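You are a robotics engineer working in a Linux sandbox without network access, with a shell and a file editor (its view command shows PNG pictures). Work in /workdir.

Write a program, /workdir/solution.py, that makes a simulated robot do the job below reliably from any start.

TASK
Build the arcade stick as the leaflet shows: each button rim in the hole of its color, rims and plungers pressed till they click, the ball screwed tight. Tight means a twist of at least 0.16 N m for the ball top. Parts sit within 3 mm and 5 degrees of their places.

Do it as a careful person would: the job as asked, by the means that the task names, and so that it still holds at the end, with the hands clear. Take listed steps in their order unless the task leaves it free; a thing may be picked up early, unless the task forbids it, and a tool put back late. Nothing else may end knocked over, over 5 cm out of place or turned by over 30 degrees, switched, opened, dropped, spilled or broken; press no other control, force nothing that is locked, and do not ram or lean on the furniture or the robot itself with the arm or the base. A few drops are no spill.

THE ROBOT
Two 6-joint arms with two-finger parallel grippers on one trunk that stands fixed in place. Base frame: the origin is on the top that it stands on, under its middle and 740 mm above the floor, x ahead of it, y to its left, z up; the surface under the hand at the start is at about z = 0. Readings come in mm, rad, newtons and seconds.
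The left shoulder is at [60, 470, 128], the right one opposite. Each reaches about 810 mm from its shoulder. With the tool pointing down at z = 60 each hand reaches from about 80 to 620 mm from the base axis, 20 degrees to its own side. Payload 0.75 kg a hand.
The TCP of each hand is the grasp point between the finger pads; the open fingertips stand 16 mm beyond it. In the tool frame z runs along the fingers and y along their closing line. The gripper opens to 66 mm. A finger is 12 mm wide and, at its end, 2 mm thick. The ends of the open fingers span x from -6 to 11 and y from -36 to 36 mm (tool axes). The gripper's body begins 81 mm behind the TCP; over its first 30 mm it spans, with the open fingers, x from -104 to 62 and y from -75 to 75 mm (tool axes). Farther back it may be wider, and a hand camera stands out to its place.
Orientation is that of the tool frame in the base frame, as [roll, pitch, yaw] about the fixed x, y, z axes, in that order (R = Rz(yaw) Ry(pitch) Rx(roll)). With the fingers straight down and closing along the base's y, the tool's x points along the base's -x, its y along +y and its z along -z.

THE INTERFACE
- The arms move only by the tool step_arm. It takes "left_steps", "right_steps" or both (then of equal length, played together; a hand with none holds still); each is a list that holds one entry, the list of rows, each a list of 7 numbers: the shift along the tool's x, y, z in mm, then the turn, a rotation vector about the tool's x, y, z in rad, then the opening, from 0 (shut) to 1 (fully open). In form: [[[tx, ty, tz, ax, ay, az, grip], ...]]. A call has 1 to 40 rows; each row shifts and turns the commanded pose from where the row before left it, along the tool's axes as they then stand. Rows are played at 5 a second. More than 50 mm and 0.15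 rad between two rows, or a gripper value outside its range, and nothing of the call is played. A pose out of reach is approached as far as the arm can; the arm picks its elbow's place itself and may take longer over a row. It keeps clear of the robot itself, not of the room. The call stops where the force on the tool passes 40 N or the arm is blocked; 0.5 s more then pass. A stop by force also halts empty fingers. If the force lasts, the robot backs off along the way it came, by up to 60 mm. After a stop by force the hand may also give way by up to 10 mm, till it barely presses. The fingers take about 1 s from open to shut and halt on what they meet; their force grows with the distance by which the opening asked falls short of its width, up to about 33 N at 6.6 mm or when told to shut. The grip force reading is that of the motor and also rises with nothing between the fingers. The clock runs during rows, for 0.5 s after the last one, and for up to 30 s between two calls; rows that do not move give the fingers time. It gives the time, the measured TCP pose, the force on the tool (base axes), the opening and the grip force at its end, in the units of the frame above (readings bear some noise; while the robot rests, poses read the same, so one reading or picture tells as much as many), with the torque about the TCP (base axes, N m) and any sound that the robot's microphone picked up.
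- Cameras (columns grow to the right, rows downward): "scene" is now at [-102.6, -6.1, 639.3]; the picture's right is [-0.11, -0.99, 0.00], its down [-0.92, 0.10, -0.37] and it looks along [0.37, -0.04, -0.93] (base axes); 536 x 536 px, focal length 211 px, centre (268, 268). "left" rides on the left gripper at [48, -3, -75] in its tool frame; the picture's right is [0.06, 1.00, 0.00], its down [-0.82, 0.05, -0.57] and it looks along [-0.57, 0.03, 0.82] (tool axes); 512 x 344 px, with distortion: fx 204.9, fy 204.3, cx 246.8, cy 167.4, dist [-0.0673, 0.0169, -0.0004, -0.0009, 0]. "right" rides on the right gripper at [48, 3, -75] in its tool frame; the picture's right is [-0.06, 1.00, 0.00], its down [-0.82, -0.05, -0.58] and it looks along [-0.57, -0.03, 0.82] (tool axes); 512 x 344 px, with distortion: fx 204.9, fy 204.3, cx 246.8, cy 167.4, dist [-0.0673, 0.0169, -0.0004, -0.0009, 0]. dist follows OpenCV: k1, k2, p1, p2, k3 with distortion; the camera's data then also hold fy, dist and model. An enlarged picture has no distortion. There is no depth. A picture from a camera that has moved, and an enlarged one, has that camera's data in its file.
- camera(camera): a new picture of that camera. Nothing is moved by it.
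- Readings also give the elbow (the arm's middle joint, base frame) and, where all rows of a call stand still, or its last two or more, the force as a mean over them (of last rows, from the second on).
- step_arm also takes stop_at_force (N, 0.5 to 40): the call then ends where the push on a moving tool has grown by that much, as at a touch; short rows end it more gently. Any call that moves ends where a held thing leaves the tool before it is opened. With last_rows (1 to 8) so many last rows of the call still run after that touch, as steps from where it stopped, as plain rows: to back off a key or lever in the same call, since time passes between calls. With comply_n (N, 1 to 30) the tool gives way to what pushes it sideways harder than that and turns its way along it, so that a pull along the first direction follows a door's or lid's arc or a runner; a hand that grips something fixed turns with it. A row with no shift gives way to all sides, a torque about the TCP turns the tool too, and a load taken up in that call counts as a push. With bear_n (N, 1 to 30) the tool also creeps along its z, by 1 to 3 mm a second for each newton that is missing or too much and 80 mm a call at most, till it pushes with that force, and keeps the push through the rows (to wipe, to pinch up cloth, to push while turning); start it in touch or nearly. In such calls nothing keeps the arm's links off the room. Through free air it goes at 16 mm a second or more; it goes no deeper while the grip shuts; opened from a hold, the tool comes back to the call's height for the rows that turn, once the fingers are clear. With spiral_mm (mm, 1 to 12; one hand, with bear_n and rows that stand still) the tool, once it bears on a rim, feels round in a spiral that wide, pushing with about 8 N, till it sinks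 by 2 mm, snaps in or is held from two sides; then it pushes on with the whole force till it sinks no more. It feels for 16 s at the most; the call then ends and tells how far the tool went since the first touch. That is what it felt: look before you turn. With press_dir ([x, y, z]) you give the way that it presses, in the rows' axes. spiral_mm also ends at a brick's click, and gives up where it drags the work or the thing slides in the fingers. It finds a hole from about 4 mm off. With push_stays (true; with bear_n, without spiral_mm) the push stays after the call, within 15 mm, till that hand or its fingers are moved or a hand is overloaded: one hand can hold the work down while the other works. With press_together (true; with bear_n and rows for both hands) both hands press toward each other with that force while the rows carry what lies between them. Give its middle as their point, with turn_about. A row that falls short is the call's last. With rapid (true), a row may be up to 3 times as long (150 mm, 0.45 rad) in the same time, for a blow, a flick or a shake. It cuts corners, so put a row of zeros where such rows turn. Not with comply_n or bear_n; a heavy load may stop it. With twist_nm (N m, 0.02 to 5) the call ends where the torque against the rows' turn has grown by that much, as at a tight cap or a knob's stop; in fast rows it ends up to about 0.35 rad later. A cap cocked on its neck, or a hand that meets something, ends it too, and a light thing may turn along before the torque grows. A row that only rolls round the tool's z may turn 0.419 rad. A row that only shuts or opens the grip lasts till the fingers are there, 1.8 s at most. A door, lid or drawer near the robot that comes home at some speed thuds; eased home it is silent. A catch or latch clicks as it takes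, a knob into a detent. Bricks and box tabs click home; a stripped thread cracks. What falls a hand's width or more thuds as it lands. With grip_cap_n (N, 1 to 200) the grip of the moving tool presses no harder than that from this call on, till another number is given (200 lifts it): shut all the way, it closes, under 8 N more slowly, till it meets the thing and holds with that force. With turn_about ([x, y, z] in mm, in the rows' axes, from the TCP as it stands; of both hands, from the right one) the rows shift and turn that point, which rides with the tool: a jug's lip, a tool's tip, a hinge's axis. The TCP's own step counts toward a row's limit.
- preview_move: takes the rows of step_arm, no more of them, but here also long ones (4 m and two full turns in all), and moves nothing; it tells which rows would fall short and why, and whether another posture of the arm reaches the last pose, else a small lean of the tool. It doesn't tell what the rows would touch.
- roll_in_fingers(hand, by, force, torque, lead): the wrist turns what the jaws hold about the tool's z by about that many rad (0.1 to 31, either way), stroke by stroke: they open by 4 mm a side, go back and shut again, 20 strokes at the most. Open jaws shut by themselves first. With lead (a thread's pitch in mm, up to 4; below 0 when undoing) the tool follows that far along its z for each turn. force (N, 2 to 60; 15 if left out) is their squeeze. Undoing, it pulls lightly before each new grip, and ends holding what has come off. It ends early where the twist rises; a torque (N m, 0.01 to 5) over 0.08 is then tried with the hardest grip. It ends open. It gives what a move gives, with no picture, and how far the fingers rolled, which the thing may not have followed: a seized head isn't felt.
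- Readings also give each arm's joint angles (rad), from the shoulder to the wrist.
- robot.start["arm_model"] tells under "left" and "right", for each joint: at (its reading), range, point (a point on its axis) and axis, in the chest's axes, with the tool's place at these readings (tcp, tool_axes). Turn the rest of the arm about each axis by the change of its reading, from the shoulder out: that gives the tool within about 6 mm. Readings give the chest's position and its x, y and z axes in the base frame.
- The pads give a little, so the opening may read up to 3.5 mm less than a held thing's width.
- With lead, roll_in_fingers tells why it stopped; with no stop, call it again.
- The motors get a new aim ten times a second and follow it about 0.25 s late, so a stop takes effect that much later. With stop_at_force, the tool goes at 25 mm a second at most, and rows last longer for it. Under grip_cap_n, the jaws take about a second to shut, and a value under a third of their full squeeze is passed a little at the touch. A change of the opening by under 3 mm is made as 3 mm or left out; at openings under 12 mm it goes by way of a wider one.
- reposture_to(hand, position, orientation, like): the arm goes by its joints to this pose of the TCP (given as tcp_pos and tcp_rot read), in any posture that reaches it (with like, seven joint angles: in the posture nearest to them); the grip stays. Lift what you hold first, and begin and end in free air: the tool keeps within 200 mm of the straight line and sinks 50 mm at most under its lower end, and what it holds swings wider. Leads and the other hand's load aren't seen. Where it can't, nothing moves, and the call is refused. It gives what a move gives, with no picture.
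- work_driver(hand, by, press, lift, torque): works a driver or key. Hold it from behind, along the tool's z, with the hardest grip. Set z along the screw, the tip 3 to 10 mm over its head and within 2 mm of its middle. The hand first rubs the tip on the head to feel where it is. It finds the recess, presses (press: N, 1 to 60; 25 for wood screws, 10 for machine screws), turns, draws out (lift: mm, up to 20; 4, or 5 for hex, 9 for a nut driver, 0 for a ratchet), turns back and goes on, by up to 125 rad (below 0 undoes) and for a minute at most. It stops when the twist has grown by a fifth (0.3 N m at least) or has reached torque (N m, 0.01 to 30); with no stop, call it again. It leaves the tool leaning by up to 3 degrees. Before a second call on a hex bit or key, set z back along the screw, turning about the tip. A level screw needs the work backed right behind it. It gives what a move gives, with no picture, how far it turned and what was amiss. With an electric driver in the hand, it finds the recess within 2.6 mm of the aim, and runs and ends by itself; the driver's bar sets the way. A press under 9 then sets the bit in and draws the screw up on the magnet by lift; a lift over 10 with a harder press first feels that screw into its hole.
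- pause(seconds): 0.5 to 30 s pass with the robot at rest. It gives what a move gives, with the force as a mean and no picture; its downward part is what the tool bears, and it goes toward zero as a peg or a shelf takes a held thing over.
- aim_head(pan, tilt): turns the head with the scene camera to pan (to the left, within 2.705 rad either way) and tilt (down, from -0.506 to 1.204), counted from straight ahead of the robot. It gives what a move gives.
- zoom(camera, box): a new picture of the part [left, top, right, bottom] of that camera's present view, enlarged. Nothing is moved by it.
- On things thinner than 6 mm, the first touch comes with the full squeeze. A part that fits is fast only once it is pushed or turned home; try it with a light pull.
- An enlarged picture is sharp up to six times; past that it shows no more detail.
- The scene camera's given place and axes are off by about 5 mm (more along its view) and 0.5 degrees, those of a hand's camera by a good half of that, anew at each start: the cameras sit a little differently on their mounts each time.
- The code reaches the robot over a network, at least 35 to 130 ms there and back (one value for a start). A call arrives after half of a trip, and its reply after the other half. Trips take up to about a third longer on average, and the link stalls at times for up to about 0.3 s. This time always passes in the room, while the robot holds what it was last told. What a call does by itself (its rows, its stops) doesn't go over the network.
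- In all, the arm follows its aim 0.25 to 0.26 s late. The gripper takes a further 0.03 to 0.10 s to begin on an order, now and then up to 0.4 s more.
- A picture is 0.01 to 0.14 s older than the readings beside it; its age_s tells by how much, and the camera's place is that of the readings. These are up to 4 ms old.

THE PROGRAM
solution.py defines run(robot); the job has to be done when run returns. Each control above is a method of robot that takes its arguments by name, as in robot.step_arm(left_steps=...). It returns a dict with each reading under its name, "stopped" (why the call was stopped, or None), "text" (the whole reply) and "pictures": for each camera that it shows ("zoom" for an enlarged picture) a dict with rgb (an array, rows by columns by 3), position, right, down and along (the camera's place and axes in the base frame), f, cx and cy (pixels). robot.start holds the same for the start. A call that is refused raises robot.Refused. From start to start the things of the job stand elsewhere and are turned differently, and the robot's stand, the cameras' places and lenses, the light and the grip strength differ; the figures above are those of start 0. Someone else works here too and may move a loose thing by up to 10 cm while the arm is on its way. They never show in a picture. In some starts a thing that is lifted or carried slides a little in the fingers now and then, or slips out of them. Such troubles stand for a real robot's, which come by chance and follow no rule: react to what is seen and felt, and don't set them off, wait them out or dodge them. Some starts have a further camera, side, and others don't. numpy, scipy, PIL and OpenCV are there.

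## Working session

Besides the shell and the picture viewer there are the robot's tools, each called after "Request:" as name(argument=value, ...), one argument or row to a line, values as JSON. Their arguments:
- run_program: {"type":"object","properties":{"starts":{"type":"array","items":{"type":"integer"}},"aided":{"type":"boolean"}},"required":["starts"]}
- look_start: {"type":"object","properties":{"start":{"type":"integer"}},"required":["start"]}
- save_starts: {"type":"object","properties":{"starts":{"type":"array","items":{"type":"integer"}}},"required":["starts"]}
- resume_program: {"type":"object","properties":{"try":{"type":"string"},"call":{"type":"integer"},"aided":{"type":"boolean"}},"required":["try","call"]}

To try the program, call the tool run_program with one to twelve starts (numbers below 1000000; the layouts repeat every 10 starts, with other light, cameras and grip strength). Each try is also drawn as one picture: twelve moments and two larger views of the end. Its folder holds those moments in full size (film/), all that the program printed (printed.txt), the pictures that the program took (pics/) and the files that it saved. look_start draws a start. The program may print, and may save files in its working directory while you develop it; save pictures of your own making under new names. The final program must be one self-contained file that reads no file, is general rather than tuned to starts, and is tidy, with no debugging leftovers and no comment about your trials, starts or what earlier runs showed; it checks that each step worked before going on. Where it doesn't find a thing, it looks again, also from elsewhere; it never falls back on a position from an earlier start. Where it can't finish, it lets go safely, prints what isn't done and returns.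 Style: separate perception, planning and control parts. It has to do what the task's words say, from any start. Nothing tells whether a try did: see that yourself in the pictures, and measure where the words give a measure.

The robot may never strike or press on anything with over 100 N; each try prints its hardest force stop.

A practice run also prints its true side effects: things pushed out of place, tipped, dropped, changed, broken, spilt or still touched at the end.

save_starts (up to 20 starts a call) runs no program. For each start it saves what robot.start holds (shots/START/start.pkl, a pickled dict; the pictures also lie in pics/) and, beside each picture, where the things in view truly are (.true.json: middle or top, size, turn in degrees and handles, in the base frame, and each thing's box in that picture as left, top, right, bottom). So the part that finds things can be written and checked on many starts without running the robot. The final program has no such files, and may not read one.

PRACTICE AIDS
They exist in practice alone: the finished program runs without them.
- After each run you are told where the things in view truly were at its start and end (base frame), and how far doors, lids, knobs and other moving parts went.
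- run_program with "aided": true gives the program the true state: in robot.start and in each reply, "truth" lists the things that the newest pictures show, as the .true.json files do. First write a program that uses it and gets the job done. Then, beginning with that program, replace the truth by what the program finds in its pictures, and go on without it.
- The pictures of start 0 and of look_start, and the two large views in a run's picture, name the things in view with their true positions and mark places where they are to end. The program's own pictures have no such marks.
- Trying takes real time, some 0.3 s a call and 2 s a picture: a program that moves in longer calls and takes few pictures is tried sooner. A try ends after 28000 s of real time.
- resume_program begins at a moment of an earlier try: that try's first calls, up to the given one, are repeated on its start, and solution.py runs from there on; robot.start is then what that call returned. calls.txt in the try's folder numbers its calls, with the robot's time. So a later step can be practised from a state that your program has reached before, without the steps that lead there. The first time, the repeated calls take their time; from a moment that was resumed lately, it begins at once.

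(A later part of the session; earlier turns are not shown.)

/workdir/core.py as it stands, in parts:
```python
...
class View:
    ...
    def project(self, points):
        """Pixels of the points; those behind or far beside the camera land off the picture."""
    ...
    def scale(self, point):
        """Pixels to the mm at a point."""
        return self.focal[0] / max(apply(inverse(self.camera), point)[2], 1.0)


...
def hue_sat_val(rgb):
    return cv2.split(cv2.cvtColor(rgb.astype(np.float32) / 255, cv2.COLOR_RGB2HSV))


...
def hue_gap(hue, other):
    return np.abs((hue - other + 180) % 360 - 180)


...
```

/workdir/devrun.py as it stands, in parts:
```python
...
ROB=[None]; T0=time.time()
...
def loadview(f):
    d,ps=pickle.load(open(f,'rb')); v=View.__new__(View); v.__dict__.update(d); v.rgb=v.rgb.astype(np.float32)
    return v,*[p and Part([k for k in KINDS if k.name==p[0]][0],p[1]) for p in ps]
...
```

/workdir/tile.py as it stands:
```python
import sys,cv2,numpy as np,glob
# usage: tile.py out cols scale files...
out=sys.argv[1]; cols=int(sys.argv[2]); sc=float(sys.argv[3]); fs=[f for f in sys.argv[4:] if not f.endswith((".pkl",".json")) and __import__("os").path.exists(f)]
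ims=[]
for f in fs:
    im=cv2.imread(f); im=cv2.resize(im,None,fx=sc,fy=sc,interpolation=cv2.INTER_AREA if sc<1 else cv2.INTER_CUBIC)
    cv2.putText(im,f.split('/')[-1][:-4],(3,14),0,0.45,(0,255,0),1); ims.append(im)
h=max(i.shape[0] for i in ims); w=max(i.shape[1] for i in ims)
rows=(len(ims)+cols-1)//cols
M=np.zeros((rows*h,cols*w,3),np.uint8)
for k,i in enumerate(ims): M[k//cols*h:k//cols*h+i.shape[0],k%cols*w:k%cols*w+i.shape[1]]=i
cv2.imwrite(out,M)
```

```bash
cd /workdir && cat src/p_hand.py src/q_scout.py
```

```text
# ----------------------------------------------------------------------------------------------
# Control
# ----------------------------------------------------------------------------------------------

class Trouble(Exception):
    """A step did not work."""


class CaseLost(Trouble):
    """The case is not where it was."""


class Hand:
    """Moves one arm to true poses, and takes pictures with its camera."""

    SPAN = 66.0

    def __init__(self, robot, side):
        self.robot, self.side = robot, side
        self.arm = Arm(robot.start, side)
        self.lens = View(robot.start["pictures"][side])
        self.hide_fingers(self.lens, read_tool(robot.start, side), self.SPAN)
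        self.gap, self.snaps = self.SPAN, 0
        self.note(robot.start)
        self.command, self.adrift = self.reading, True
        self.ways = np.zeros(6)   # the way in which each joint is being led
        self.trim = np.zeros(6)   # by how much more each joint lags than the arm's model tells
        self.held = None          # the part in the fingers, in the tool's frame

    def note(self, reply):
        self.reply = reply
        self.reading = read_tool(reply, self.side)
        self.width = reply[self.side + "_gripper_width"]
        self.force = np.array(reply[self.side + "_ft_force"], float)
        self.angles = list(reply[self.side + "_joint angles"])
        self.twist = -self.reading[:3, 2] @ reply[self.side + "_ft_torque"]
        self.listen(reply)

    def listen(self, reply):
        self.snaps += "snap" in reply["text"].partition("heard")[2]

    @property
    def tool(self):
        return self.arm.true(self.reading)

    @property
    def load(self):
        return Part(self.held.kind, self.tool @ self.held.frame)

    def carrying(self, goal, near):
        """The pose, near the given one, that brings the held part to the goal."""
        axes = turn_onto(near[:3, :3] @ self.held.frame[:3, 2], goal.frame[:3, 2]) @ near[:3, :3]
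        return pose(goal.frame[:3, 3] - axes @ self.held.frame[:3, 3], axes)

    def play(self, aims, **options):
        """Leads the command through these poses; tells if it got to the end."""
        for at in range(0, len(aims), 40):
            rows = []
            for aim in aims[at:at + 40]:
                step, self.command = inverse(self.command) @ aim, aim
                rows.append([*step[:3, 3].tolist(), *turn_vector(step[:3, :3]).tolist(),
                             self.gap / self.SPAN])
            self.note(self.robot.step_arm(**{self.side + "_steps": [rows]}, **options))
            if self.reply["stopped"] or "short by" in self.reply["text"]:
                self.lose_track()
                return False
        return True

    def lose_track(self):
        self.command, self.adrift, self.trim = self.reading, True, np.zeros(6)

    def anchor(self):
        """In free air: makes the robot's commanded pose and the one kept here the same again."""
        if self.adrift:
            angles = Rotation.from_matrix(self.command[:3, :3]).as_euler("xyz")
            with suppress(self.robot.Refused):
                self.note(self.robot.reposture_to(
                    hand=self.side, position=self.command[:3, 3].tolist(),
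                    orientation=angles.tolist(), like=self.angles))
                self.adrift = False

    def command_for(self, reading):
        return self.arm.offset(reading, self.arm.lags(reading, self.ways) + self.trim)

    def lead(self, tools, bias=0):
        """Leads the joints through these poses, each by as much as it will lag.

        Joints that turn back first take up their slack.  A bias keeps one leaning that way."""
        last, aims = self.reading, [self.command]
        for k, tool in enumerate(tools):
            reading, before = self.arm.reading_for(tool), self.ways
            self.ways = np.clip(before + bias + self.arm.joint_motion(last, reading) / 0.001, -1, 1)
            turned = np.abs(self.ways - before) > 0.9
            self.trim = self.trim * ~turned
            for each in [last] * int(k == 0 and turned[:3].any()) + [reading]:
                aims += glide(aims[-1], self.command_for(each), 45)
            last = reading
        return self.play(aims[1:])

    def follow(self, tools):
        self.trim = np.zeros(6)
        return self.lead(tools)

    def creep(self, goal, touching=False):
        """One short move.  What the arm falls short by goes into the trim for the next one."""
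        aim = self.arm.onward(self.reading, self.arm.reading_for(goal), self.ways[0])
        bias = 100 * self.ways if touching else np.array([0, 2, 2, 0, 0, 0])
        if not self.lead(glide(self.tool, self.arm.true(aim), 7), bias):
            return False
        gains = np.array([0.3, 0.3, 1, 0.2, 0.2, 0.2]) if touching else 0.6
        short = gains * difference(aim, self.reading)
        self.trim = self.trim + self.arm.joint_motion(self.reading, nudge(self.reading, short))
        return True

    def approach(self, goal, heights):
        """Comes down to the goal in stages, each of which makes the next one more exact."""
        for height in heights:
            if not self.creep(self.arm.over(goal, height)):
                raise Trouble("the hand was stopped on its way down")

    def sink(self, goal, give, stride=2.5):
        """Goes down in small steps: to the goal, till something snaps, till the force is at its
        limit, or till the command lies by `give` beyond what holds the hand up.  Gives the rest."""
        beyond, snaps = 0.0, self.snaps
        for _ in range(45):
            rest = self.tool[2, 3] - goal[2, 3]
            if rest < 0.7 or self.snaps > snaps or beyond > give:
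                break
            aim = raised(goal, max(rest - stride, 0))
            if not self.creep(aim, touching=beyond > 2):
                break
            beyond = max(beyond + self.tool[2, 3] - aim[2, 3] - 0.3, 0)
        return self.tool[2, 3] - goal[2, 3]

    def push(self):
        """Presses ever harder on what the fingertips touch, till it snaps or the force is high."""
        start, snaps = self.command, self.snaps
        for force in range(10, 70, 5):
            self.play([self.arm.pressing(start, TIPS, force)])
            if self.snaps > snaps or self.adrift or np.linalg.norm(self.force) > 37:
                break

    def relax(self):
        """Takes the push off what the hand touches, and lets the joints' friction hold it."""
        self.ways, self.trim = np.zeros(6), np.zeros(6)
        if not self.adrift:
            self.play(glide(self.command, self.command_for(self.reading), 20))

    def rise(self, height):
        return self.follow(glide(self.tool, raised(self.tool, height), 10))

    def set_gap(self, gap, relax=True):
        if relax:
            self.relax()
        self.gap = float(np.clip(gap, 0, self.SPAN))
        self.play([self.command])

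    def holds(self, kind):
        return abs(self.width - 2 * kind.radius + 2) < 3.5

    def roll(self, by, pace=0.4, **options):
        """Turns the wrist alone; tells if it got to the end."""
        angles = np.linspace(0, by, int(abs(by) / pace) + 2)[1:]
        return self.play([self.command @ pose(axes=turn(UP * a)) for a in angles], **options)

    def tighten(self):
        """Turns on in small steps; tells if the twist is reached and stays."""
        for _ in range(30):
            before = self.twist
            self.roll(0.04 if before < TWIST else 0.01)
            if min(before, self.twist) > TWIST:
                return True
        return False

    @staticmethod
    def hide_fingers(view, tool, gap):
        points = finger_points(gap)
        for finger in (points[points[:, 1] > 0], points[points[:, 1] < 0]):
            view.hidden |= view.mask(view.silhouette(apply(tool, finger)), view.focal[0] / 80)

    def look(self, points=None):
        """An enlarged picture that takes in these points, or the whole view."""
        self.lens.camera = self.arm.camera(self.tool)
        reply = self.robot.zoom(camera=self.side, box=box_around(self.lens, points))
        self.listen(reply)
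        view = View(reply["pictures"]["zoom"])
        view.reading = view.camera @ inverse(self.arm.mount)
        view.camera = self.arm.camera(self.arm.true(view.reading))
        self.hide_fingers(view, self.arm.true(view.reading), max(self.width, 0.1))
        return view

    def look_at(self, point, radius):
        return self.look(point + radius * np.vstack([np.eye(3), -np.eye(3)]))


class Scout:
    """Takes the hands around the table, and finds out with their cameras what is where."""

    def __init__(self, robot):
        self.robot = robot
        self.hands = [Hand(robot, side) for side in ("left", "right")]
        self.arms = [hand.arm for hand in self.hands]
        self.bench = None

    def room(self, without=None):
        return self.bench.room([arm.foot for arm in self.arms], without)

    @staticmethod
    def berth(hand):
        return pose(hand.arm.foot + [290, 0, 200], facing(0))

    def park(self, hand):
        if np.linalg.norm(hand.tool[:3, 3] - self.berth(hand)[:3, 3]) > 40:
            self.move(hand, self.berth(hand))

    def move(self, hand, goal):
        hand.anchor()
        local = [BODY_POINTS, finger_points(max(hand.gap, hand.width))]
        local += [hand.held.points[::3]] if hand.held else []
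        route = plan_route(hand.arm, self.room(), np.vstack(local), hand.tool, goal)
        if not hand.follow(route):
            raise Trouble(f"the {hand.side} hand did not get to its goal")

    def travel(self, hand, goal):
        """Moves a hand through free air, with the other one out of its way."""
        self.park(self.hands[1 - self.hands.index(hand)])
        self.move(hand, goal)

    def spot_case(self):
        """Roughly where the case stands, as the head sees it with both hands out of the way."""
        view = View(self.robot.camera(camera="scene")["pictures"]["scene"])
        return search_case(view, (270, 0), 260, np.radians(np.arange(0, 360, 2)))[0]

    def sight_case(self, hand, tool, case, margin):
        """A view of the whole case, its pose in that view, and whether the two fit well."""
        self.travel(hand, tool)
        hand.play([hand.command] * 2)
        view = hand.look(case_corners(case, margin))
        yaws = azimuth(case[:3, 0]) + np.radians(np.arange(-10, 11, 2))
        seen, _ = search_case(view, case[:2, 3], 60, yaws)
        seen, count = fit_case(view, seen, 15, 0.08, slacks=(6, 5, 4, 3, 2, 1.5, 1, 1))
        return view, seen, count > 120

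    def calibrate(self, hand):
        """Looks at the case from several postures, and fits the arm's errors to what it sees."""
        case, sightings, misses = self.bench.case, [], []
        hand.arm.errors = 0 * hand.arm.errors
        for tool in calibration_poses(hand.arm, self.room(), case, 8):
            view, seen, good = self.sight_case(hand, tool, case, 10 if len(sightings) < 2 else -10)
            if good:
                pixels, owners = trace_circles(view, seen, 1.0)
                sightings.append((view.reading, view.rays(pixels) @ view.camera[:3, :3], owners))
                misses = hand.arm.calibrate(case, sightings)
        if len(misses) < 4 or max(misses) > 0.6:
            raise Trouble(f"the {hand.side} hand's views of the case do not agree")

    def get_bearings(self):
        """Finds the case, and calibrates both arms on it."""
        if self.bench:
            self.clear_view()
        self.bench = Bench(self.spot_case())
        for hand in self.hands:
            self.calibrate(hand)
        if self.case_has_moved():
            raise Trouble("the case was moved")

    def clear_view(self):
        for hand in self.hands:
            self.park(hand)

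    def case_has_moved(self):
        """Whether the head sees the case elsewhere than it is thought to be; then notes where."""
        self.clear_view()
        case = self.spot_case()
        moved = np.abs(case_corners(case) - case_corners(self.bench.case)).max() > 12
        if moved:
            self.bench.case = case
        return moved

    def refind_case(self):
        """Looks for the case anew: with the head, then with a hand."""
        self.case_has_moved()
        case = self.bench.case
        for hand in sorted(self.hands, key=lambda hand: abs(hand.arm.foot[1] - case[1, 3])):
            for tool in calibration_poses(hand.arm, self.room(), case, 3):
                _, seen, good = self.sight_case(hand, tool, case, 10)
                if good:
                    return self.bench.move_case(seen)
        raise Trouble("the case was not found")

    def scan(self, hand, colors):
        """One look around: a closer look at each patch that may be a part, and the bare table."""
        view = hand.look()
        labels = label_pixels(view)
        for color in colors:
            for point in self.bench.suspects(view, labels, color):
                kinds = [kind for kind in KINDS if kind.color == color]
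                part = recognize(hand.look_at(point, 34), kinds, point, 0.0)
                if part:
                    self.bench.add(part)
        self.bench.take_in(view, labels)

    def search(self, weigh, found, least):
        """Looks around from the poses that show most of what is still wanted, till found() or till
        no pose shows as much as `least`.  weigh(points) tells how much each is wanted at first."""
        points, room = search_points(self.bench), self.room()
        blinds = self.bench.room([arm.foot for arm in self.arms], guess=False)
        wanted = weigh(points)
        options = [(hand, *lookouts(hand.arm, hand.lens, room, blinds, points))
                   for hand in self.hands]
        last = self.hands[1]
        while not found():
            choices = []
            for hand, tools, sights in options:
                away = np.linalg.norm(tools[:, :3, 3] - hand.tool[:3, 3], axis=1)
                worth = (sights @ wanted) / (1 + away / 900 + 0.7 * (hand is not last))
                k = np.argmax(worth)
                choices.append((worth[k], hand, tools[k], sights[k]))
            worth, last, tool, sight = max(choices, key=lambda choice: choice[0])
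            if worth < least:
                return False
            wanted = np.where(sight, 0.08 * wanted, wanted)
            last.gap = last.SPAN
            self.travel(last, tool)
            last.play([last.command])
            missing = {kind.color for kind in self.bench.missing()}
            self.scan(last, [color for color in SEARCH_ORDER if color in missing])
        return True

    def hunt(self, kind, near):
        """Looks for a part that is not where it was, beginning around that place."""
        def weigh(points):
            return 0.02 + np.exp(-np.sum((points - near)[:, :2] ** 2, axis=1) / 130 ** 2)

        return self.search(weigh, lambda: kind not in self.bench.missing(), 0.05)

    def see_case(self, view):
        """The case as a close view shows it.  The bench follows where it has moved."""
        case, count = fit_case(view, self.bench.case, slacks=(4.5, 3, 2, 1))
        if count < 40:
            raise CaseLost("the case is not where it was")
        self.bench.move_case(case)
        return case

    def survey(self):
        bench = self.bench
        self.search(lambda points: 1.0 - bench.on_case(points), lambda: False, 9)
        bench.place_leaflet()
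        self.search(lambda points: 1.0 - bench.on_case(points) - 0.9 * bench.is_bare(points),
                    lambda: not bench.missing(), 0.5)
```

```bash
cd /workdir && cat src/r_job.py src/z_run.py; cat devrun.py full.py mk.py ed.py summ.py
```

```text
class Job:
    """Works through the steps of the leaflet."""

    def __init__(self, robot):
        self.robot = robot
        self.scout = Scout(robot)
        self.last_seen = np.array([250.0, 0.0, 0.0])
        self.placed_by = None   # the hand that has put the present part in its place, still loose

    @property
    def bench(self):
        return self.scout.bench

    def hand_of(self, arm):
        return self.scout.hands[self.scout.arms.index(arm)]

    def planner(self, without=None):
        return Planner(self.scout.arms, self.bench, without)

    def choose(self, step):
        """The best first move among the parts that would do for a step."""
        if step.kind in self.bench.missing() and not self.scout.hunt(step.kind, self.last_seen):
            raise Trouble(f"no {step.kind.name} was found")
        moves = [self.planner(part).next_move(part, step)
                 for part in self.bench.loose if part.kind is step.kind]
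        if not any(moves):
            raise Trouble(f"no hand can bring the {step.kind.name} to its place")
        return min(filter(None, moves), key=lambda move: move.cost)

    def pick(self, hand, move):
        """Looks at a part from close by, and takes it; False if it lies otherwise than planned."""
        part, kind = move.part, move.part.kind
        hand.gap = min(opening_for(kind), hand.SPAN)
        self.scout.travel(hand, hand.arm.over(move.pick, HOVER))
        hand.approach(move.pick, [HOVER - 12])
        view = hand.look_at(part.middle, kind.radius + 18)
        seen = recognize(view, [kind], part.middle, self.bench.level_under(part.middle))
        self.bench.loose.remove(part)
        self.last_seen = part.middle
        if seen is None:
            raise Trouble(f"the {kind.name} is not where it was")
        if kind.either_way and seen.frame[:3, 2] @ part.frame[:3, 2] < 0:
            seen = seen.flipped()
        if (np.linalg.norm(seen.middle - part.middle) > 12
                or seen.frame[:3, 2] @ part.frame[:3, 2] < 0.95):
            self.bench.add(seen)
            return False
        spin = turn_onto(part.frame[:3, 2], seen.frame[:3, 2])
        grip = pose(seen.middle - spin @ part.middle, spin) @ move.pick
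        hand.approach(grip, (26, 14, 6, 0))
        hand.set_gap(0)
        if not hand.holds(kind):
            raise Trouble(f"the fingers missed the {kind.name}")
        frame = inverse(hand.tool) @ seen.frame
        hand.held = Part(kind, along_axis(frame[:3, 3] * [1, 0, 1], frame[:3, 2] * [1, 0, 1]))
        hand.rise(HOVER)
        return True

    def see_held(self, hand):
        """Measures how the part sits in the fingers."""
        kind, tool, load = hand.held.kind, hand.tool, hand.load
        if hand.width < 2 * kind.radius - 7:
            raise Trouble(f"the {kind.name} slipped out")
        view = hand.look_at(load.middle, kind.radius + 12)
        x, y, z = tool[:3, :3].T
        fits = []
        for slid in (1, 2.5, 5):
            freedom = freedom_of(load, [2 * slid * x, 0.8 * y, 1.5 * slid * z],
                                 [0.05 * slid * y] * (kind is not BALL), apply(tool, PINCH))
            fits.append(fit_part(view, load, freedom, 1 + 3 * slid))
            if fits[-1][1] > 0.8:
                break
        part, share = max(fits, key=lambda fit: fit[1])
        if share > 0.55:
            hand.held = Part(kind, inverse(tool) @ part.frame)
        return share > 0.55

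    def see_placed(self, hand, step):
        """The case, and how high above its seat the step's part sits in it."""
        view = hand.look_at(self.bench.seated(step, 10).middle, 50)
        case = self.scout.see_case(view)
        guess = self.bench.seated(step, step.drop / 2, case)
        part, share = fit_part(view, guess, freedom_of(guess, np.diag([0.4, 0.4, 4]), [], UP), 5)
        return case, apply(inverse(case), part.frame[:3, 3])[2] - step.seat[2], share

    def line_up(self, hand, step, near):
        """Brings the held part down to just over its place; gives the pose that would seat it."""
        for heights in ((16, 8), (4, 1.5)):
            if not self.see_held(hand):
                raise Trouble(f"the {step.kind.name} is not seen well in the fingers")
            mouth = self.bench.seated(step, step.entry).frame[:3, 3]
            case = self.scout.see_case(hand.look_at(mouth, 60))
            entry = hand.carrying(self.bench.seated(step, step.entry, case), near)
            if entry[:3, 2] @ near[:3, 2] < 0.96:
                raise Trouble(f"the {step.kind.name} has tipped in the fingers")
            hand.approach(entry, heights)
        return raised(entry, -step.entry)

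    def insert(self, hand, step, move):
        """Leads the held part into its place, as far as it goes without force."""
        hover = step.entry - step.drop + 42
        self.scout.travel(hand, hand.arm.over(move.place, hover))
        for _ in range(3):
            hand.approach(move.place, [hover - 14])
            seat = self.line_up(hand, step, move.place)
            if step.kind is BALL:
                if hand.sink(seat, 4) < step.drop + 1.3:
                    return
            elif hand.sink(raised(seat, step.entry - 7), 6) < 2:
                hand.sink(raised(seat, step.drop), 6, stride=max(3, (step.entry - 7) / 6))
                return
            hand.relax()
            hand.rise(move.place[2, 3] + hover - hand.tool[2, 3])
            hand.anchor()
        raise Trouble(f"the {step.kind.name} does not go into its place")

    def release(self, hand, spare):
        part = hand.load
        hand.set_gap(opening_for(part.kind, spare))
        hand.held = None
        self.last_seen = part.middle
        hand.rise(HOVER)
        return part

    def set_down(self, hand, move):
        self.scout.travel(hand, hand.arm.over(move.place, HOVER))
        self.see_held(hand)
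        tool = hand.carrying(move.goal, move.place)
        hand.approach(tool, (36, 20, 10, 4))
        hand.sink(raised(tool, -8), 3.5)
        self.bench.add(self.release(hand, 16))

    def press(self, hand, step):
        """Presses with the fingertips on a part that sits in its place, till it clicks."""
        gap = 0 if step.kind.band else 2 * step.kind.radius - 7.5
        top = self.bench.seated(step, step.kind.height).frame[:3, 3]
        arm, tool = self.planner().fingertip_press(top, gap, hand.arm, hand.tool)
        if arm is None:
            raise Trouble(f"the fingertips do not reach the {step.kind.name}")
        hand = self.hand_of(arm)
        hand.gap, snaps = gap, hand.snaps
        self.scout.travel(hand, hand.arm.over(tool, 38))
        hand.approach(tool, [26])
        case, height, share = self.see_placed(hand, step)
        tool = pose(self.bench.seated(step, step.kind.height, case).frame[:3, 3] - top) @ tool
        hand.approach(tool, (14, 8, 4))
        hand.sink(raised(tool, -8), 2.5, stride=3)
        hand.push()
        hand.relax()
        hand.rise(40)
        if hand.snaps == snaps:
            raise Trouble(f"the {step.kind.name} did not click")

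    def grip_ball(self, hand, step):
        """From above, takes hold of the ball where it sits on the shaft."""
        hand.anchor()
        case, height, share = self.see_placed(hand, step)
        centre = apply(self.bench.seated(step, height, case).frame, UP * BALL_CENTRE)
        axes = turn_onto(hand.tool[:3, 2], -case[:3, 2]) @ hand.tool[:3, :3]
        hand.approach(pose(centre - axes @ BALL_GRIP, axes), (12, 5, 0))
        hand.set_gap(0)
        if not hand.holds(BALL):
            raise Trouble("the fingers missed the ball")

    def screw(self, hand, step):
        """Turns the held ball down its thread stroke by stroke, and then tight."""
        gap = opening_for(BALL, 12)
        low, high = self.planner().roll_range(hand.arm, hand.tool, gap)
        for _ in range(int(75 / max(high - low, 1))):
            stopped = not hand.roll(high - hand.angles[-1], 0.2, twist_nm=0.12)
            hand.set_gap(gap)
            hand.roll(low - hand.angles[-1])
            hand.rise(24)
            self.grip_ball(hand, step)
            if stopped and hand.tighten():
                hand.set_gap(gap, relax=False)
                hand.rise(30)
                return
        raise Trouble("the ball does not get tight")

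    def place(self, step):
        """Makes one move with a part for the step: into its place, or to a stop on the way."""
        move = self.choose(step)
        hand = self.hand_of(move.arm)
        if not self.pick(hand, move):
            return False
        if not move.final:
            self.set_down(hand, move)
            return False
        snaps = hand.snaps
        self.insert(hand, step, move)
        self.placed_by = hand
        if step.kind is BALL:
            hand.held = None
            self.screw(hand, step)
        else:
            self.release(hand, 8)
        if step.where == "on the shaft":
            self.see_placed(hand, step)
        elif hand.snaps == snaps:
            self.press(hand, step)
        return True

    def advance(self, step):
        """Does what the step needs next; tells if it is done."""
        if self.placed_by is None:
            return self.place(step)
        self.press(self.placed_by, step)
        return True

    def free_hands(self):
        """Takes the hands up from what they touch, and sets down what they hold."""
        for hand in self.scout.hands:
            hand.play([hand.command] * 2)
            if hand.held and hand.width < 2 * hand.held.kind.radius - 7:
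                self.last_seen, hand.held = hand.load.middle, None
            if not hand.held and hand.gap < hand.width - 2:
                hand.set_gap(hand.width + 12)
            if hand.tool[2, 3] < 135:
                hand.relax()
                hand.rise(min(150 - hand.tool[2, 3], HOVER))

    def put_down_all(self):
        for hand in self.scout.hands:
            move = hand.held and self.planner().putting_down(hand.arm, hand.held, hand.tool)
            if move:
                self.set_down(hand, move)

    def do(self, step):
        trouble = None
        for _ in range(12):
            try:
                if trouble:
                    self.free_hands()
                    if isinstance(trouble, CaseLost):
                        self.scout.refind_case()
                    self.put_down_all()
                    trouble = None
                if self.advance(step):
                    self.bench.done.append(step)
                    self.placed_by = None
                    return
            except (Trouble, self.robot.Refused) as error:
                trouble = error
                print(f"{step}: {trouble}")
        raise Trouble("too many tries")

    def work(self):
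        for tries_left in (2, 1, 0):
            try:
                self.scout.get_bearings()
                self.scout.survey()
                break
            except (Trouble, self.robot.Refused):
                if not tries_left:
                    raise
        for step in STEPS:
            self.do(step)
            print(f"{step}: done")

    def leave(self):
        with suppress(Trouble, self.robot.Refused):
            self.free_hands()
            self.put_down_all()
            self.scout.clear_view()


def run(robot):
    job = Job(robot)
    try:
        job.work()
    except (Trouble, robot.Refused) as trouble:
        done = job.bench.done if job.bench else []
        print(f"Stopped: {trouble}.  Not done:")
        print("\n".join(f"  {step}" for step in STEPS if step not in done))
    job.leave()
"""Dev harness: logging, drawing and state saving around core.py"""
import sys, os, pickle, time, traceback
import core
from core import *
from dev import extra
np.set_printoptions(suppress=True,precision=1,linewidth=170)
DEG=np.array([1,1,1,57.3,57.3,57.3])
class R:
    def __init__(s,robot,n=0): s.r=robot; s.n=n; s.start=robot.start; s.Refused=robot.Refused; s.t=0
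    def __getattr__(s,name):
        fn=getattr(s.r,name)
        def g(**kw):
            try: r=fn(**kw)
            except s.Refused as e: print('REFUSED',name,e); raise
            s.n+=1; s.t=r.get('time',s.t); x=extra(r) if name!='zoom' else ('heard' in r['text'] and r['text'][-80:])
            if x and name!='reposture_to' or r.get('stopped'): print(f'  [{s.n}] {name}:',r.get('stopped') or '',x)
            return r
        return g
ROB=[None]; T0=time.time()
def wrapf(obj,name,after):
    fn=getattr(obj,name)
    def g(*a,**k):
        r=fn(*a,**k); after(r,*a,**k); return r
    setattr(obj,name,g)
def draw(view,part,tag,guess=None):
    im=np.ascontiguousarray(view.rgb.astype(np.uint8)[:,:,::-1])
    for p,c in ((guess,(255,0,255)),(part,(0,255,0))):
        if p is not None:
            for u in view.project(apply(p.frame,outline(view,p.kind,p.frame)[0])): cv2.circle(im,(int(u[0]*4-2),int(u[1]*4-2)),4,c,-1,cv2.LINE_AA,2)
    n=f'v{ROB[0].n:04d}_{tag}'.replace(' ','_'); os.makedirs('v',exist_ok=True); cv2.imwrite(f'v/{n}.jpg',im)
    d=dict(view.__dict__); d['steps']={}; d['rgb']=view.rgb.astype(np.uint8)
    pickle.dump((d,[(p.kind.name,p.frame) if p is not None else None for p in (part,guess)]),open(f'v/{n}.pkl','wb'))
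def hook():
    def idf(r,view,hull,kinds,level):
        p,sc=r; print(f'  [{ROB[0].n}] identify',kinds[0].color,'->',p and p.kind.name,round(sc,2),p and p.middle,p and p.frame[:3,2]); draw(view,p,'id_'+kinds[0].color)
    wrapf(core,'identify',idf)
    def cal(r,s,case,sight):
        if len(sight)>=7: e=s.errors; print('  cal',np.round(r,2).tolist(),np.degrees(e[:6]),e[6:9],e[12:15],np.degrees(e[15:]).round(2).tolist())
    wrapf(Arm,'calibrate',cal)
    fp=core.fit_part
    def fit_part(view,part,freedom,reach):
        r=fp(view,part,freedom,reach); who=sys._getframe(1).f_code.co_name
        if who!='identify':
            T=view.camera; print(f'  [{ROB[0].n}] {who} fit',part.kind.name,round(r[1],2),'moved',difference(r[0].frame,part.frame)*DEG,'mid',r[0].middle); draw(view,r[0],who,part)
        return r
    core.fit_part=fit_part
    def fc(r,view,guess,*a,**k):
        if len(a)==0: print(f'  [{ROB[0].n}] case',r[1],'moved',difference(r[0],guess)*DEG)
    wrapf(core,'fit_case',fc)
    def ch(m,s,step): print(f'== [{ROB[0].n}] t={ROB[0].t:.0f}/{time.time()-T0:.0f}',step,'from',m.part.middle,m.part.frame[:3,2],'arm',s.scout.arms.index(m.arm),'final' if m.final else f'via {m.goal.middle} {m.goal.frame[:3,2]}','cost',round(m.cost,1),'pick z',m.pick[:3,2].round(2).tolist(),'place z',m.place[:3,2].round(2).tolist())
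    wrapf(Job,'choose',ch)
    wrapf(Job,'see_placed',lambda r,s,h,st:print(f'  [{ROB[0].n}] PLACED',st,round(r[1],1),round(r[2],2)))
    wrapf(Hand,'roll',lambda r,h,by,*a,**k:print(f'   [{ROB[0].n}] roll',round(by,2),r,h.angles[-1],'twist',round(h.twist,2),h.tool[:3,3]))
    wrapf(Job,'do',lambda r,s,st:save(s,str(st)))
    wrapf(Scout,'survey',lambda r,s:(save(s,'survey'),bmap(s.bench),print('MISSING',[k.name for k in s.bench.missing()])))
    wrapf(Job,'see_held',lambda r,s,h:print('   held',h.held.frame[:3,3],(h.held.frame[:3,2]*57.3),'w',h.width))
    wrapf(Hand,'set_gap',lambda r,h,g,**k:print(f'   [{ROB[0].n}] gap',round(g,1),'->',h.width,h.tool[:3,3]))
    wrapf(Hand,'sink',lambda r,h,g,give,**k:print(f'   [{ROB[0].n}] sink rest',round(r,1)))
    fh=Job.free_hands
    def free_hands(s): save(s,'trouble'); fh(s)
    Job.free_hands=free_hands
    pu=Hand.push
    def push(h):
        pl0=h.play; r0=h.reading
        def play(a,**k):
            r=pl0(a,**k); print(f'   [{ROB[0].n}] push',difference(h.reading,r0)*DEG,'F',h.force); return r
        h.play=play
        try: pu(h)
        finally: del h.play
    Hand.push=push
    LOG=open('plays.pkl','wb')
    def pl(r,h,aims,**k): pickle.dump((ROB[0].n,h.side,h.command,h.reading,h.adrift,h.force,np.array(h.reply[h.side+'_joint angles']),len(aims),h.held is not None),LOG); LOG.flush()
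    wrapf(Hand,'play',pl)
    wrapf(Hand,'rise',lambda r,h,z:print(f'   [{ROB[0].n}] rise',z,h.tool[:3,3]))
    wrapf(Scout,'move',lambda r,s,h,g:print(f' [{ROB[0].n}] t={ROB[0].t:.0f}/{time.time()-T0:.0f} move',h.side,g[:3,3],'off',difference(h.tool,g)*DEG))
    wrapf(Hand,'creep',lambda r,h,g,touching=False:print(f'   [{ROB[0].n}] creep{"T"*int(touching)} z={g[2,3]:.1f}',difference(h.tool,g)*DEG,'trim',np.degrees(h.trim[:3]),'F',h.force))
class P(pickle.Pickler):
    def persistent_id(s,o):
        if isinstance(o,R): return 'robot'
        if isinstance(o,Kind): return 'K%d'%KINDS.index(o)
        if isinstance(o,Step): return 'S%d'%STEPS.index(o)
class U(pickle.Unpickler):
    def persistent_load(s,i): return ROB[0] if i=='robot' else (KINDS if i[0]=='K' else STEPS)[int(i[1:])]
def save(job,tag):
    os.makedirs('st',exist_ok=True); P(open(f'st/{ROB[0].n}.pkl','wb')).dump(job); print('SAVED',tag,'at call',ROB[0].n)
def loadjob(f):
    o=U(open(f,'rb')).load()
    if isinstance(o,Scout): job=Job.__new__(Job); job.robot=ROB[0]; job.scout=o; job.last_seen=np.zeros(3); o=job
    o.__dict__.setdefault('placed_by',None)
    for h in o.scout.hands:
        h.note(h.reply)
        if not hasattr(h,'ways'): del h.lead; h.ways=np.zeros(6); h.trim=np.zeros(6)
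    return o
def loadview(f):
    d,ps=pickle.load(open(f,'rb')); v=View.__new__(View); v.__dict__.update(d); v.rgb=v.rgb.astype(np.float32)
    return v,*[p and Part([k for k in KINDS if k.name==p[0]][0],p[1]) for p in ps]
def begin(robot,n=0):
    sys.stdout=open('out.txt','w',buffering=1); ROB[0]=R(robot,n); hook(); return ROB[0]
def bmap(b,f='map.png'):
    im=np.dstack([b.covered*160,b.bare*160,(b.clutter().map>0)*200]).astype(np.uint8)
    im[b.room().map>0]//=2; im[b.room().map>0]+=80
    cv2.imwrite(f,im[100:475,50:750][::-1,::-1])
def full(robot):
    r=begin(robot,0)
    try: core.run(r)
    except Exception: traceback.print_exc(file=sys.stdout)
    print('END',r.n,r.t,time.time()-T0)
import sys; sys.path.insert(0,'/workdir')
import devrun
def run(robot): devrun.full(robot)
import sys
# mk.py state steps
open('/workdir/solution.py','w').write(f'''import sys; sys.path.insert(0,'/workdir')
from devrun import *
STATE='{sys.argv[1]}'; WHICH={sys.argv[2]}
def run(robot):
    r=begin(robot,int(STATE.split('/')[-1][:-4]))
    try:
        job=loadjob('/workdir/'+STATE)
        for k in WHICH:
            job.do(STEPS[k])
    except Exception: traceback.print_exc(file=sys.stdout)
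''')
def sub(f,a,b,n=1):
    f='/workdir/src/'+f if '/' not in f else f
    s=open(f).read(); assert a in s,(f,a); assert n==0 or s.count(a)==1,(f,a,s.count(a)); open(f,'w').write(s.replace(a,b))
def between(f,a,b,new):
    f='/workdir/src/'+f if '/' not in f else f
    s=open(f).read(); i=s.index(a); j=len(s) if b is None else s.index(b,i+1); open(f,'w').write(s[:i]+new+s[j:])
import sys,re,glob,os
dirs=[x for a in sys.argv[1:] for x in sorted(glob.glob(f'/workdir/runs/{a}*'))]
for d in dirs:
    L=open(f'{d}/out.txt').read().split('\n')
    out=[]; done=0; n=0; stop=False
    for l in L:
        m=re.search(r'\[(\d+)\]',l[:12])
        if m: n=int(m.group(1))
        if l.endswith(': done'): done+=1; continue
        if l.startswith('Stopped'): stop=True; out.append((done,n,l[:80])); continue
        if stop and l.startswith('  ') and not l.startswith(('  [','   [')): continue
        if l.startswith('== '):
            if 'via' in l: out.append((done,n,'via '+l.split('from')[0].split(' ',3)[3]))
            continue
        if l.startswith(('SAVED',' [','   [','   held','  cal','MISSING []')) or re.match(r'\s+\[\d+\] (identify|case|see_|PLACED|camera)',l) or 'heard: snap' in l and 'stopped' not in l or 'torque grew' in l or not l: continue
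        l=re.sub(r'^\s*\[\d+\] ','',l); l=re.sub(r'step_arm: stopped in row \d+ ','',l); l=re.sub(r'\(the readings are from.*','',l)
        out.append((done,n,l[:130]))
    print('=====',os.path.basename(d),'done',done)
    last=None;k=0
    for dn,n,l in out+[(0,0,None)]:
        if l==last: k+=1; continue
        if k: print('      x',k+1)
        k=0; last=l
        if l: print(f'({dn}) [{n}]',l)
```

```bash
cd /workdir && cat > t_hollow.py <<'EOF'
import sys,glob,re
from devrun import *
class Fake: start=None; Refused=Exception
ROB[0]=Fake()
rows=[]
for f in sorted(glob.glob('runs/029*/v/*id_red.pkl')):
    v,p,g=loadview(f)
    if p is None or p.kind.name=='sleeve': continue
    c=v.project(p.middle); s=v.scale(p.middle)
    hue,sat,val=hue_sat_val(v.rgb)
    yy,xx=np.indices(val.shape); r=np.hypot(xx-c[0],yy-c[1])/s
    inner=r<8; outer=(r>13.5)&(r<16)
    red=(hue_gap(hue,2)<15)&(sat>0.5)
    rows.append((f,p.kind.name,np.median(val[inner])/np.median(val[outer]),red[inner].mean(),p.middle,p.frame[2,2]))
for r in rows: print(r[0].split('/')[1][9:],r[0].split('/')[-1][:5],r[1],round(r[2],2),round(r[3],2),r[4],round(r[5],1))
EOF
python3 t_hollow.py | awk '{k=$1" "$3" "int($6/10); if(!(k in s)||s[k]++<1){s[k]+=1; print}}' | head -70
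```

```text
103 v0077 ball 1.01 0.98 [ 206.3 -477.1   14.3] 1.0
103 v0097 red rim 0.38 1.0 [338.4 129.2  11.2] 1.0
104 v0064 ball 0.86 1.0 [ 461.9 -385.7   11.6] 1.0
104 v0090 red rim 0.6 1.0 [ 68.4 326.1  10.7] 1.0
105 v0103 ball 0.92 1.0 [ 183.  -191.7   14. ] 1.0
106 v0071 ball 1.01 0.99 [ 403.5 -145.9   18.3] 1.0
106 v0088 red rim 0.42 1.0 [457.  272.3   9.2] 1.0
107 v0089 ball 0.33 1.0 [160.5 222.2  19.4] 1.0
108 v0063 ball 1.11 0.94 [ 371.2 -372.2   14.4] 1.0
108 v0089 red rim 0.35 1.0 [467.8 200.   11.9] 1.0
109 v0062 ball 0.93 1.0 [ 500.9 -240.4   13.8] 1.0
109 v0085 red rim 0.57 1.0 [444.4  34.2   9.3] 1.0
110 v0064 ball 0.92 1.0 [ 369.4 -482.6   14.4] 1.0
111 v0073 ball 0.96 1.0 [ 130.  -271.5   14.4] 1.0
111 v0085 orange rim 0.61 1.0 [246.4 344.5  11.4] 1.0
111 v0127 red rim 0.58 1.0 [ 37.9 307.8  10.8] 1.0
112 v0064 ball 1.05 0.95 [ 374.  -363.5   11.9] 1.0
```

```bash
cd /workdir && python3 t_hollow.py | grep ball | awk '$4<0.8' | head -20; python3 t_hollow.py | wc -l; grep -h "identify" runs/029_start105/out.txt runs/029_start110/out.txt runs/029_start112/out.txt | grep -E "ball|red rim" | head -20
```

```text
105 v0109 ball 0.27 1.0 [187.4   4.1  18.1] 1.0
107 v0089 ball 0.33 1.0 [160.5 222.2  19.4] 1.0
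110 v0087 ball 0.28 1.0 [252.7 265.6  19.9] 1.0
112 v0088 ball 0.33 1.0 [387.2 286.1  20.2] 1.0
34
  [100] identify orange -> red rim 0.32 [ 188.  -194.1   12.3] [-0.9  0.4  0.2]
  [103] identify red -> ball 0.95 [ 183.  -191.7   14. ] [0. 0. 1.]
  [109] identify red -> ball 0.88 [187.4   4.1  18.1] [0. 0. 1.]
  [64] identify red -> ball 0.98 [ 369.4 -482.6   14.4] [0. 0. 1.]
  [81] identify orange -> red rim 0.55 [252.4 261.7   9.3] [0. 0. 1.]
  [87] identify red -> ball 0.96 [252.7 265.6  19.9] [0. 0. 1.]
  [64] identify red -> ball 0.98 [ 374.  -363.5   11.9] [0. 0. 1.]
  [88] identify red -> ball 0.96 [387.2 286.1  20.2] [0. 0. 1.]
```

```bash
cd /workdir && cat > t_black.py <<'EOF'
import sys,glob,re
from devrun import *
class Fake: start=None; Refused=Exception
ROB[0]=Fake()
import core
fs=sorted(glob.glob('runs/029*/v/*id_black.pkl'))
print(len(fs))
for f in fs:
    v,p,g=loadview(f)
    print(f.split('/')[1][9:],f.split('/')[-1][:5],p and p.kind.name,p and p.middle,p and p.frame[:3,2],round(v.scale(p.middle),1) if p else '')
EOF
python3 t_black.py | head -90
```

```text
106
103 v0078 dust cover [ 382.  -296.4   12.3] [0. 0. 1.] 3.8
103 v0079 black plunger [ 309.1 -506.2    6.8] [-0.3 -0.9  0. ] 4.3
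103 v0093 dust cover [220.5 528.3   4. ] [0. 0. 1.] 4.4
103 v0116 black plunger [362.3 -35.8   5.5] [-0.7  0.7 -0. ] 4.5
103 v0527 black plunger [ 309.9 -506.7    9.9] [-0.3 -0.9  0. ] 7.8
103 v0582 black plunger [362.  -35.8   5.6] [-0.7  0.7  0. ] 8.7
103 v0590 black plunger [360.6 -35.2   8.6] [-0.7  0.7 -0. ] 4.6
103 v0593 black plunger [360.5 -35.1   8.4] [-0.7  0.7 -0. ] 8.3
103 v0616 black plunger [  18.9 -204.5    9.2] [-1. -0.  0.] 7.2
103 v0929 dust cover [ 381.8 -297.7   13.8] [0. 0. 1.] 4.5
104 v0065 dust cover [ 371.7 -279.4   13. ] [0. 0. 1.] 3.7
104 v0074 black plunger [ 220.1 -330.5    5. ] [-0.3 -1.  -0. ] 4.2
104 v0091 dust cover [206.1 579.8  -2.9] [0. 0. 1.] 3.2
104 v0092 black plunger [204.5 525.6   8.3] [ 0.7 -0.8  0. ] 3.5
104 v0110 dust cover [693.4 482.9  -3.2] [0. 0. 1.] 4.6
104 v0115 black plunger [ 165.8 -289.1   11.7] [0.4 0.9 0. ] 4.6
104 v0493 black plunger [ 163.5 -288.1    7.7] [ 0.4  0.9 -0. ] 6.8
104 v0518 black plunger [  18.2 -237.8    9.2] [-1.  0.  0.] 7.2
104 v0563 black plunger [ 220.8 -328.3    7.8] [-0.3 -1.  -0. ] 7.0
104 v0585 black plunger [ 297.9 -356.     9.4] [-0.7  0.7  0. ] 7.8
104 v0909 dust cover [ 371.4 -280.1   14.1] [0. 0. 1.] 4.5
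105 v0095 dust cover [ 400.  -234.9   11.7] [0. 0. 1.] 3.4
105 v0132 black plunger [508.  151.5  10.9] [-0.  1.  0.] 4.1
105 v0137 None None None 
105 v0144 black plunger [ 117.  -337.2    4.9] [ 1.   0.3 -0. ] 3.7
105 v0145 black plunger [ 166.4 -296.6    4.5] [-0.2  1.  -0. ] 4.1
106 v0063 dust cover [ 420.6 -244.    12.1] [0. 0. 1.] 3.5
106 v0072 black plunger [ 209.8 -337.3    7.7] [-1.  -0.1 -0. ] 4.3
106 v0073 black plunger [  61.8 -338.2    8.5] [-0.5  0.9 -0. ] 4.2
106 v0545 black plunger [  62.  -338.5   11.8] [0. 0. 1.] 7.4
106 v0553 black plunger [  61.9 -337.     8.4] [-0.5  0.9 -0. ] 4.5
106 v0556 black plunger [  62.4 -337.4    9.2] [-0.5  0.9 -0.1] 7.2
106 v0593 black plunger [ 350.6 -438.7   13.7] [0. 0. 1.] 6.6
106 v0629 black plunger [ 349.4 -478.8   13.8] [0. 0. 1.] 6.6
106 v0665 black plunger [ 349.7 -479.8   12.6] [0. 0. 1.] 7.5
106 v0728 black plunger [ 210.8 -336.9    8.1] [-1.  -0.1 -0. ] 6.6
106 v0761 black plunger [ 108.9 -190.6    8.6] [-0.9  0.4 -0. ] 4.0
106 v0764 black plunger [ 110.4 -191.1    8.9] [0. 0. 1.] 7.1
106 v0772 black plunger [ 108.4 -189.4    6.9] [-0.9  0.4  0. ] 4.6
106 v0775 black plunger [ 108.8 -190.3    8.7] [-0.9  0.4  0. ] 7.2
106 v0799 black plunger [ 175.5 -154.5    9.4] [-0.7  0.7  0. ] 8.8
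106 v1088 dust cover [ 420.3 -246.    14.3] [0. 0. 1.] 5.0
107 v0061 dust cover [ 430.5 -229.2   11. ] [0. 0. 1.] 3.3
107 v0062 black plunger [ 442.2 -468.3    8.4] [-0.5  0.8 -0. ] 4.7
107 v0071 black plunger [ 205.9 -197.8    8.1] [ 1.   0.1 -0. ] 4.3
108 v0064 black plunger [ 264.1 -360.2    6.2] [ 0.2 -1.  -0. ] 4.6
108 v0065 black plunger [ 105.  -289.3    5.9] [0.9 0.3 0. ] 4.3
108 v0081 black plunger [262.6 580.4   9.2] [0.9 0.5 0. ] 3.2
108 v0102 dust cover [ 462.4 -173.5   11.6] [0. 0. 1.] 3.5
108 v0480 black plunger [ 109.  -289.4   10. ] [0.9 0.3 0. ] 7.6
108 v0521 black plunger [ 265.7 -360.1   10.2] [ 0.2 -1.   0. ] 7.3
108 v0596 black plunger [205.  -43.4  13.6] [0. 0. 1.] 4.4
108 v0600 None None None 
108 v0646 black plunger [255.  574.6  10.9] [1.  0.1 0. ] 3.3
108 v0650 black plunger [205.6 -39.   12.6] [0. 0. 1.] 3.7
108 v0653 None None None 
108 v0663 black plunger [204.3 -40.5   6.2] [0. 0. 1.] 4.6
108 v0667 None None None 
108 v0677 black plunger [203.9 -40.    4.7] [0. 0. 1.] 4.5
108 v0681 None None None 
108 v0691 black plunger [203.9 -40.2   5.3] [0. 0. 1.] 4.5
108 v0695 None None None 
108 v0705 black plunger [203.7 -40.1   4.2] [0. 0. 1.] 4.5
108 v0709 None None None 
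108 v0719 black plunger [203.6 -40.    4.5] [0. 0. 1.] 4.6
108 v0723 None None None 
108 v0733 black plunger [204.  -40.3   6.6] [0. 0. 1.] 4.5
108 v0737 None None None 
108 v0747 black plunger [204.2 -40.3   5.1] [0. 0. 1.] 4.6
108 v0751 None None None 
108 v0761 black plunger [204.1 -40.6   5.7] [0. 0. 1.] 4.6
108 v0765 None None None 
109 v0064 dust cover [ 425.3 -212.1    2.6] [0. 0. 1.] 3.2
109 v0071 black plunger [ 281.4 -199.4    8.2] [-0.5 -0.9  0. ] 4.3
109 v0072 black plunger [ 182.3 -190.8    7.6] [ 1.  -0.1 -0. ] 4.2
109 v0073 dust cover [ 424.9 -216.4   13.5] [0. 0. 1.] 4.3
109 v0491 black plunger [ 183.8 -191.4    9.7] [ 1.  -0.1  0. ] 7.4
109 v0532 black plunger [ 280.  -201.6    6.1] [0. 0. 1.] 7.9
109 v0535 black plunger [ 281.3 -199.8    8.3] [-0.5 -0.9  0. ] 6.5
109 v0538 black plunger [ 280.  -201.6    6.1] [0. 0. 1.] 7.8
109 v0541 black plunger [ 281.1 -199.8    8.8] [-0.5 -0.9  0. ] 6.5
109 v0544 black plunger [ 279.8 -201.7    6.6] [0. 0. 1.] 7.8
109 v0547 black plunger [ 281.  -199.7    8.6] [-0.5 -0.9  0. ] 6.4
109 v0550 black plunger [ 279.9 -201.8    7.2] [0. 0. 1.] 8.0
109 v0553 black plunger [ 281.1 -199.8    8.5] [-0.5 -0.9  0. ] 6.4
109 v0556 black plunger [ 279.8 -201.5    6.3] [0. 0. 1.] 7.9
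109 v0559 black plunger [ 281.2 -199.7    8.6] [-0.5 -0.9  0. ] 6.4
109 v0562 black plunger [ 280.4 -201.     4.9] [0. 0. 1.] 7.8
109 v0565 black plunger [ 280.9 -199.9    9.2] [-0.5 -0.9  0. ] 6.6
```

```bash
cd /workdir && R=runs/029_start; python3 tile.py a.png 4 0.5 ${R}109/v/v0532_id_black.jpg ${R}109/v/v0535_id_black.jpg ${R}106/v/v0545_id_black.jpg ${R}106/v/v0593_id_black.jpg ${R}106/v/v0764_id_black.jpg ${R}108/v/v0596_id_black.jpg ${R}108/v/v0600_id_black.jpg ${R}108/v/v0663_id_black.jpg ${R}103/v/v0582_id_black.jpg ${R}104/v/v0493_id_black.jpg ${R}103/v/v0929_id_black.jpg ${R}108/v/v0646_id_black.jpg && python3 -c "
import cv2; print(cv2.imread('a.png').shape)"
```

```text
(519, 1024, 3)
```

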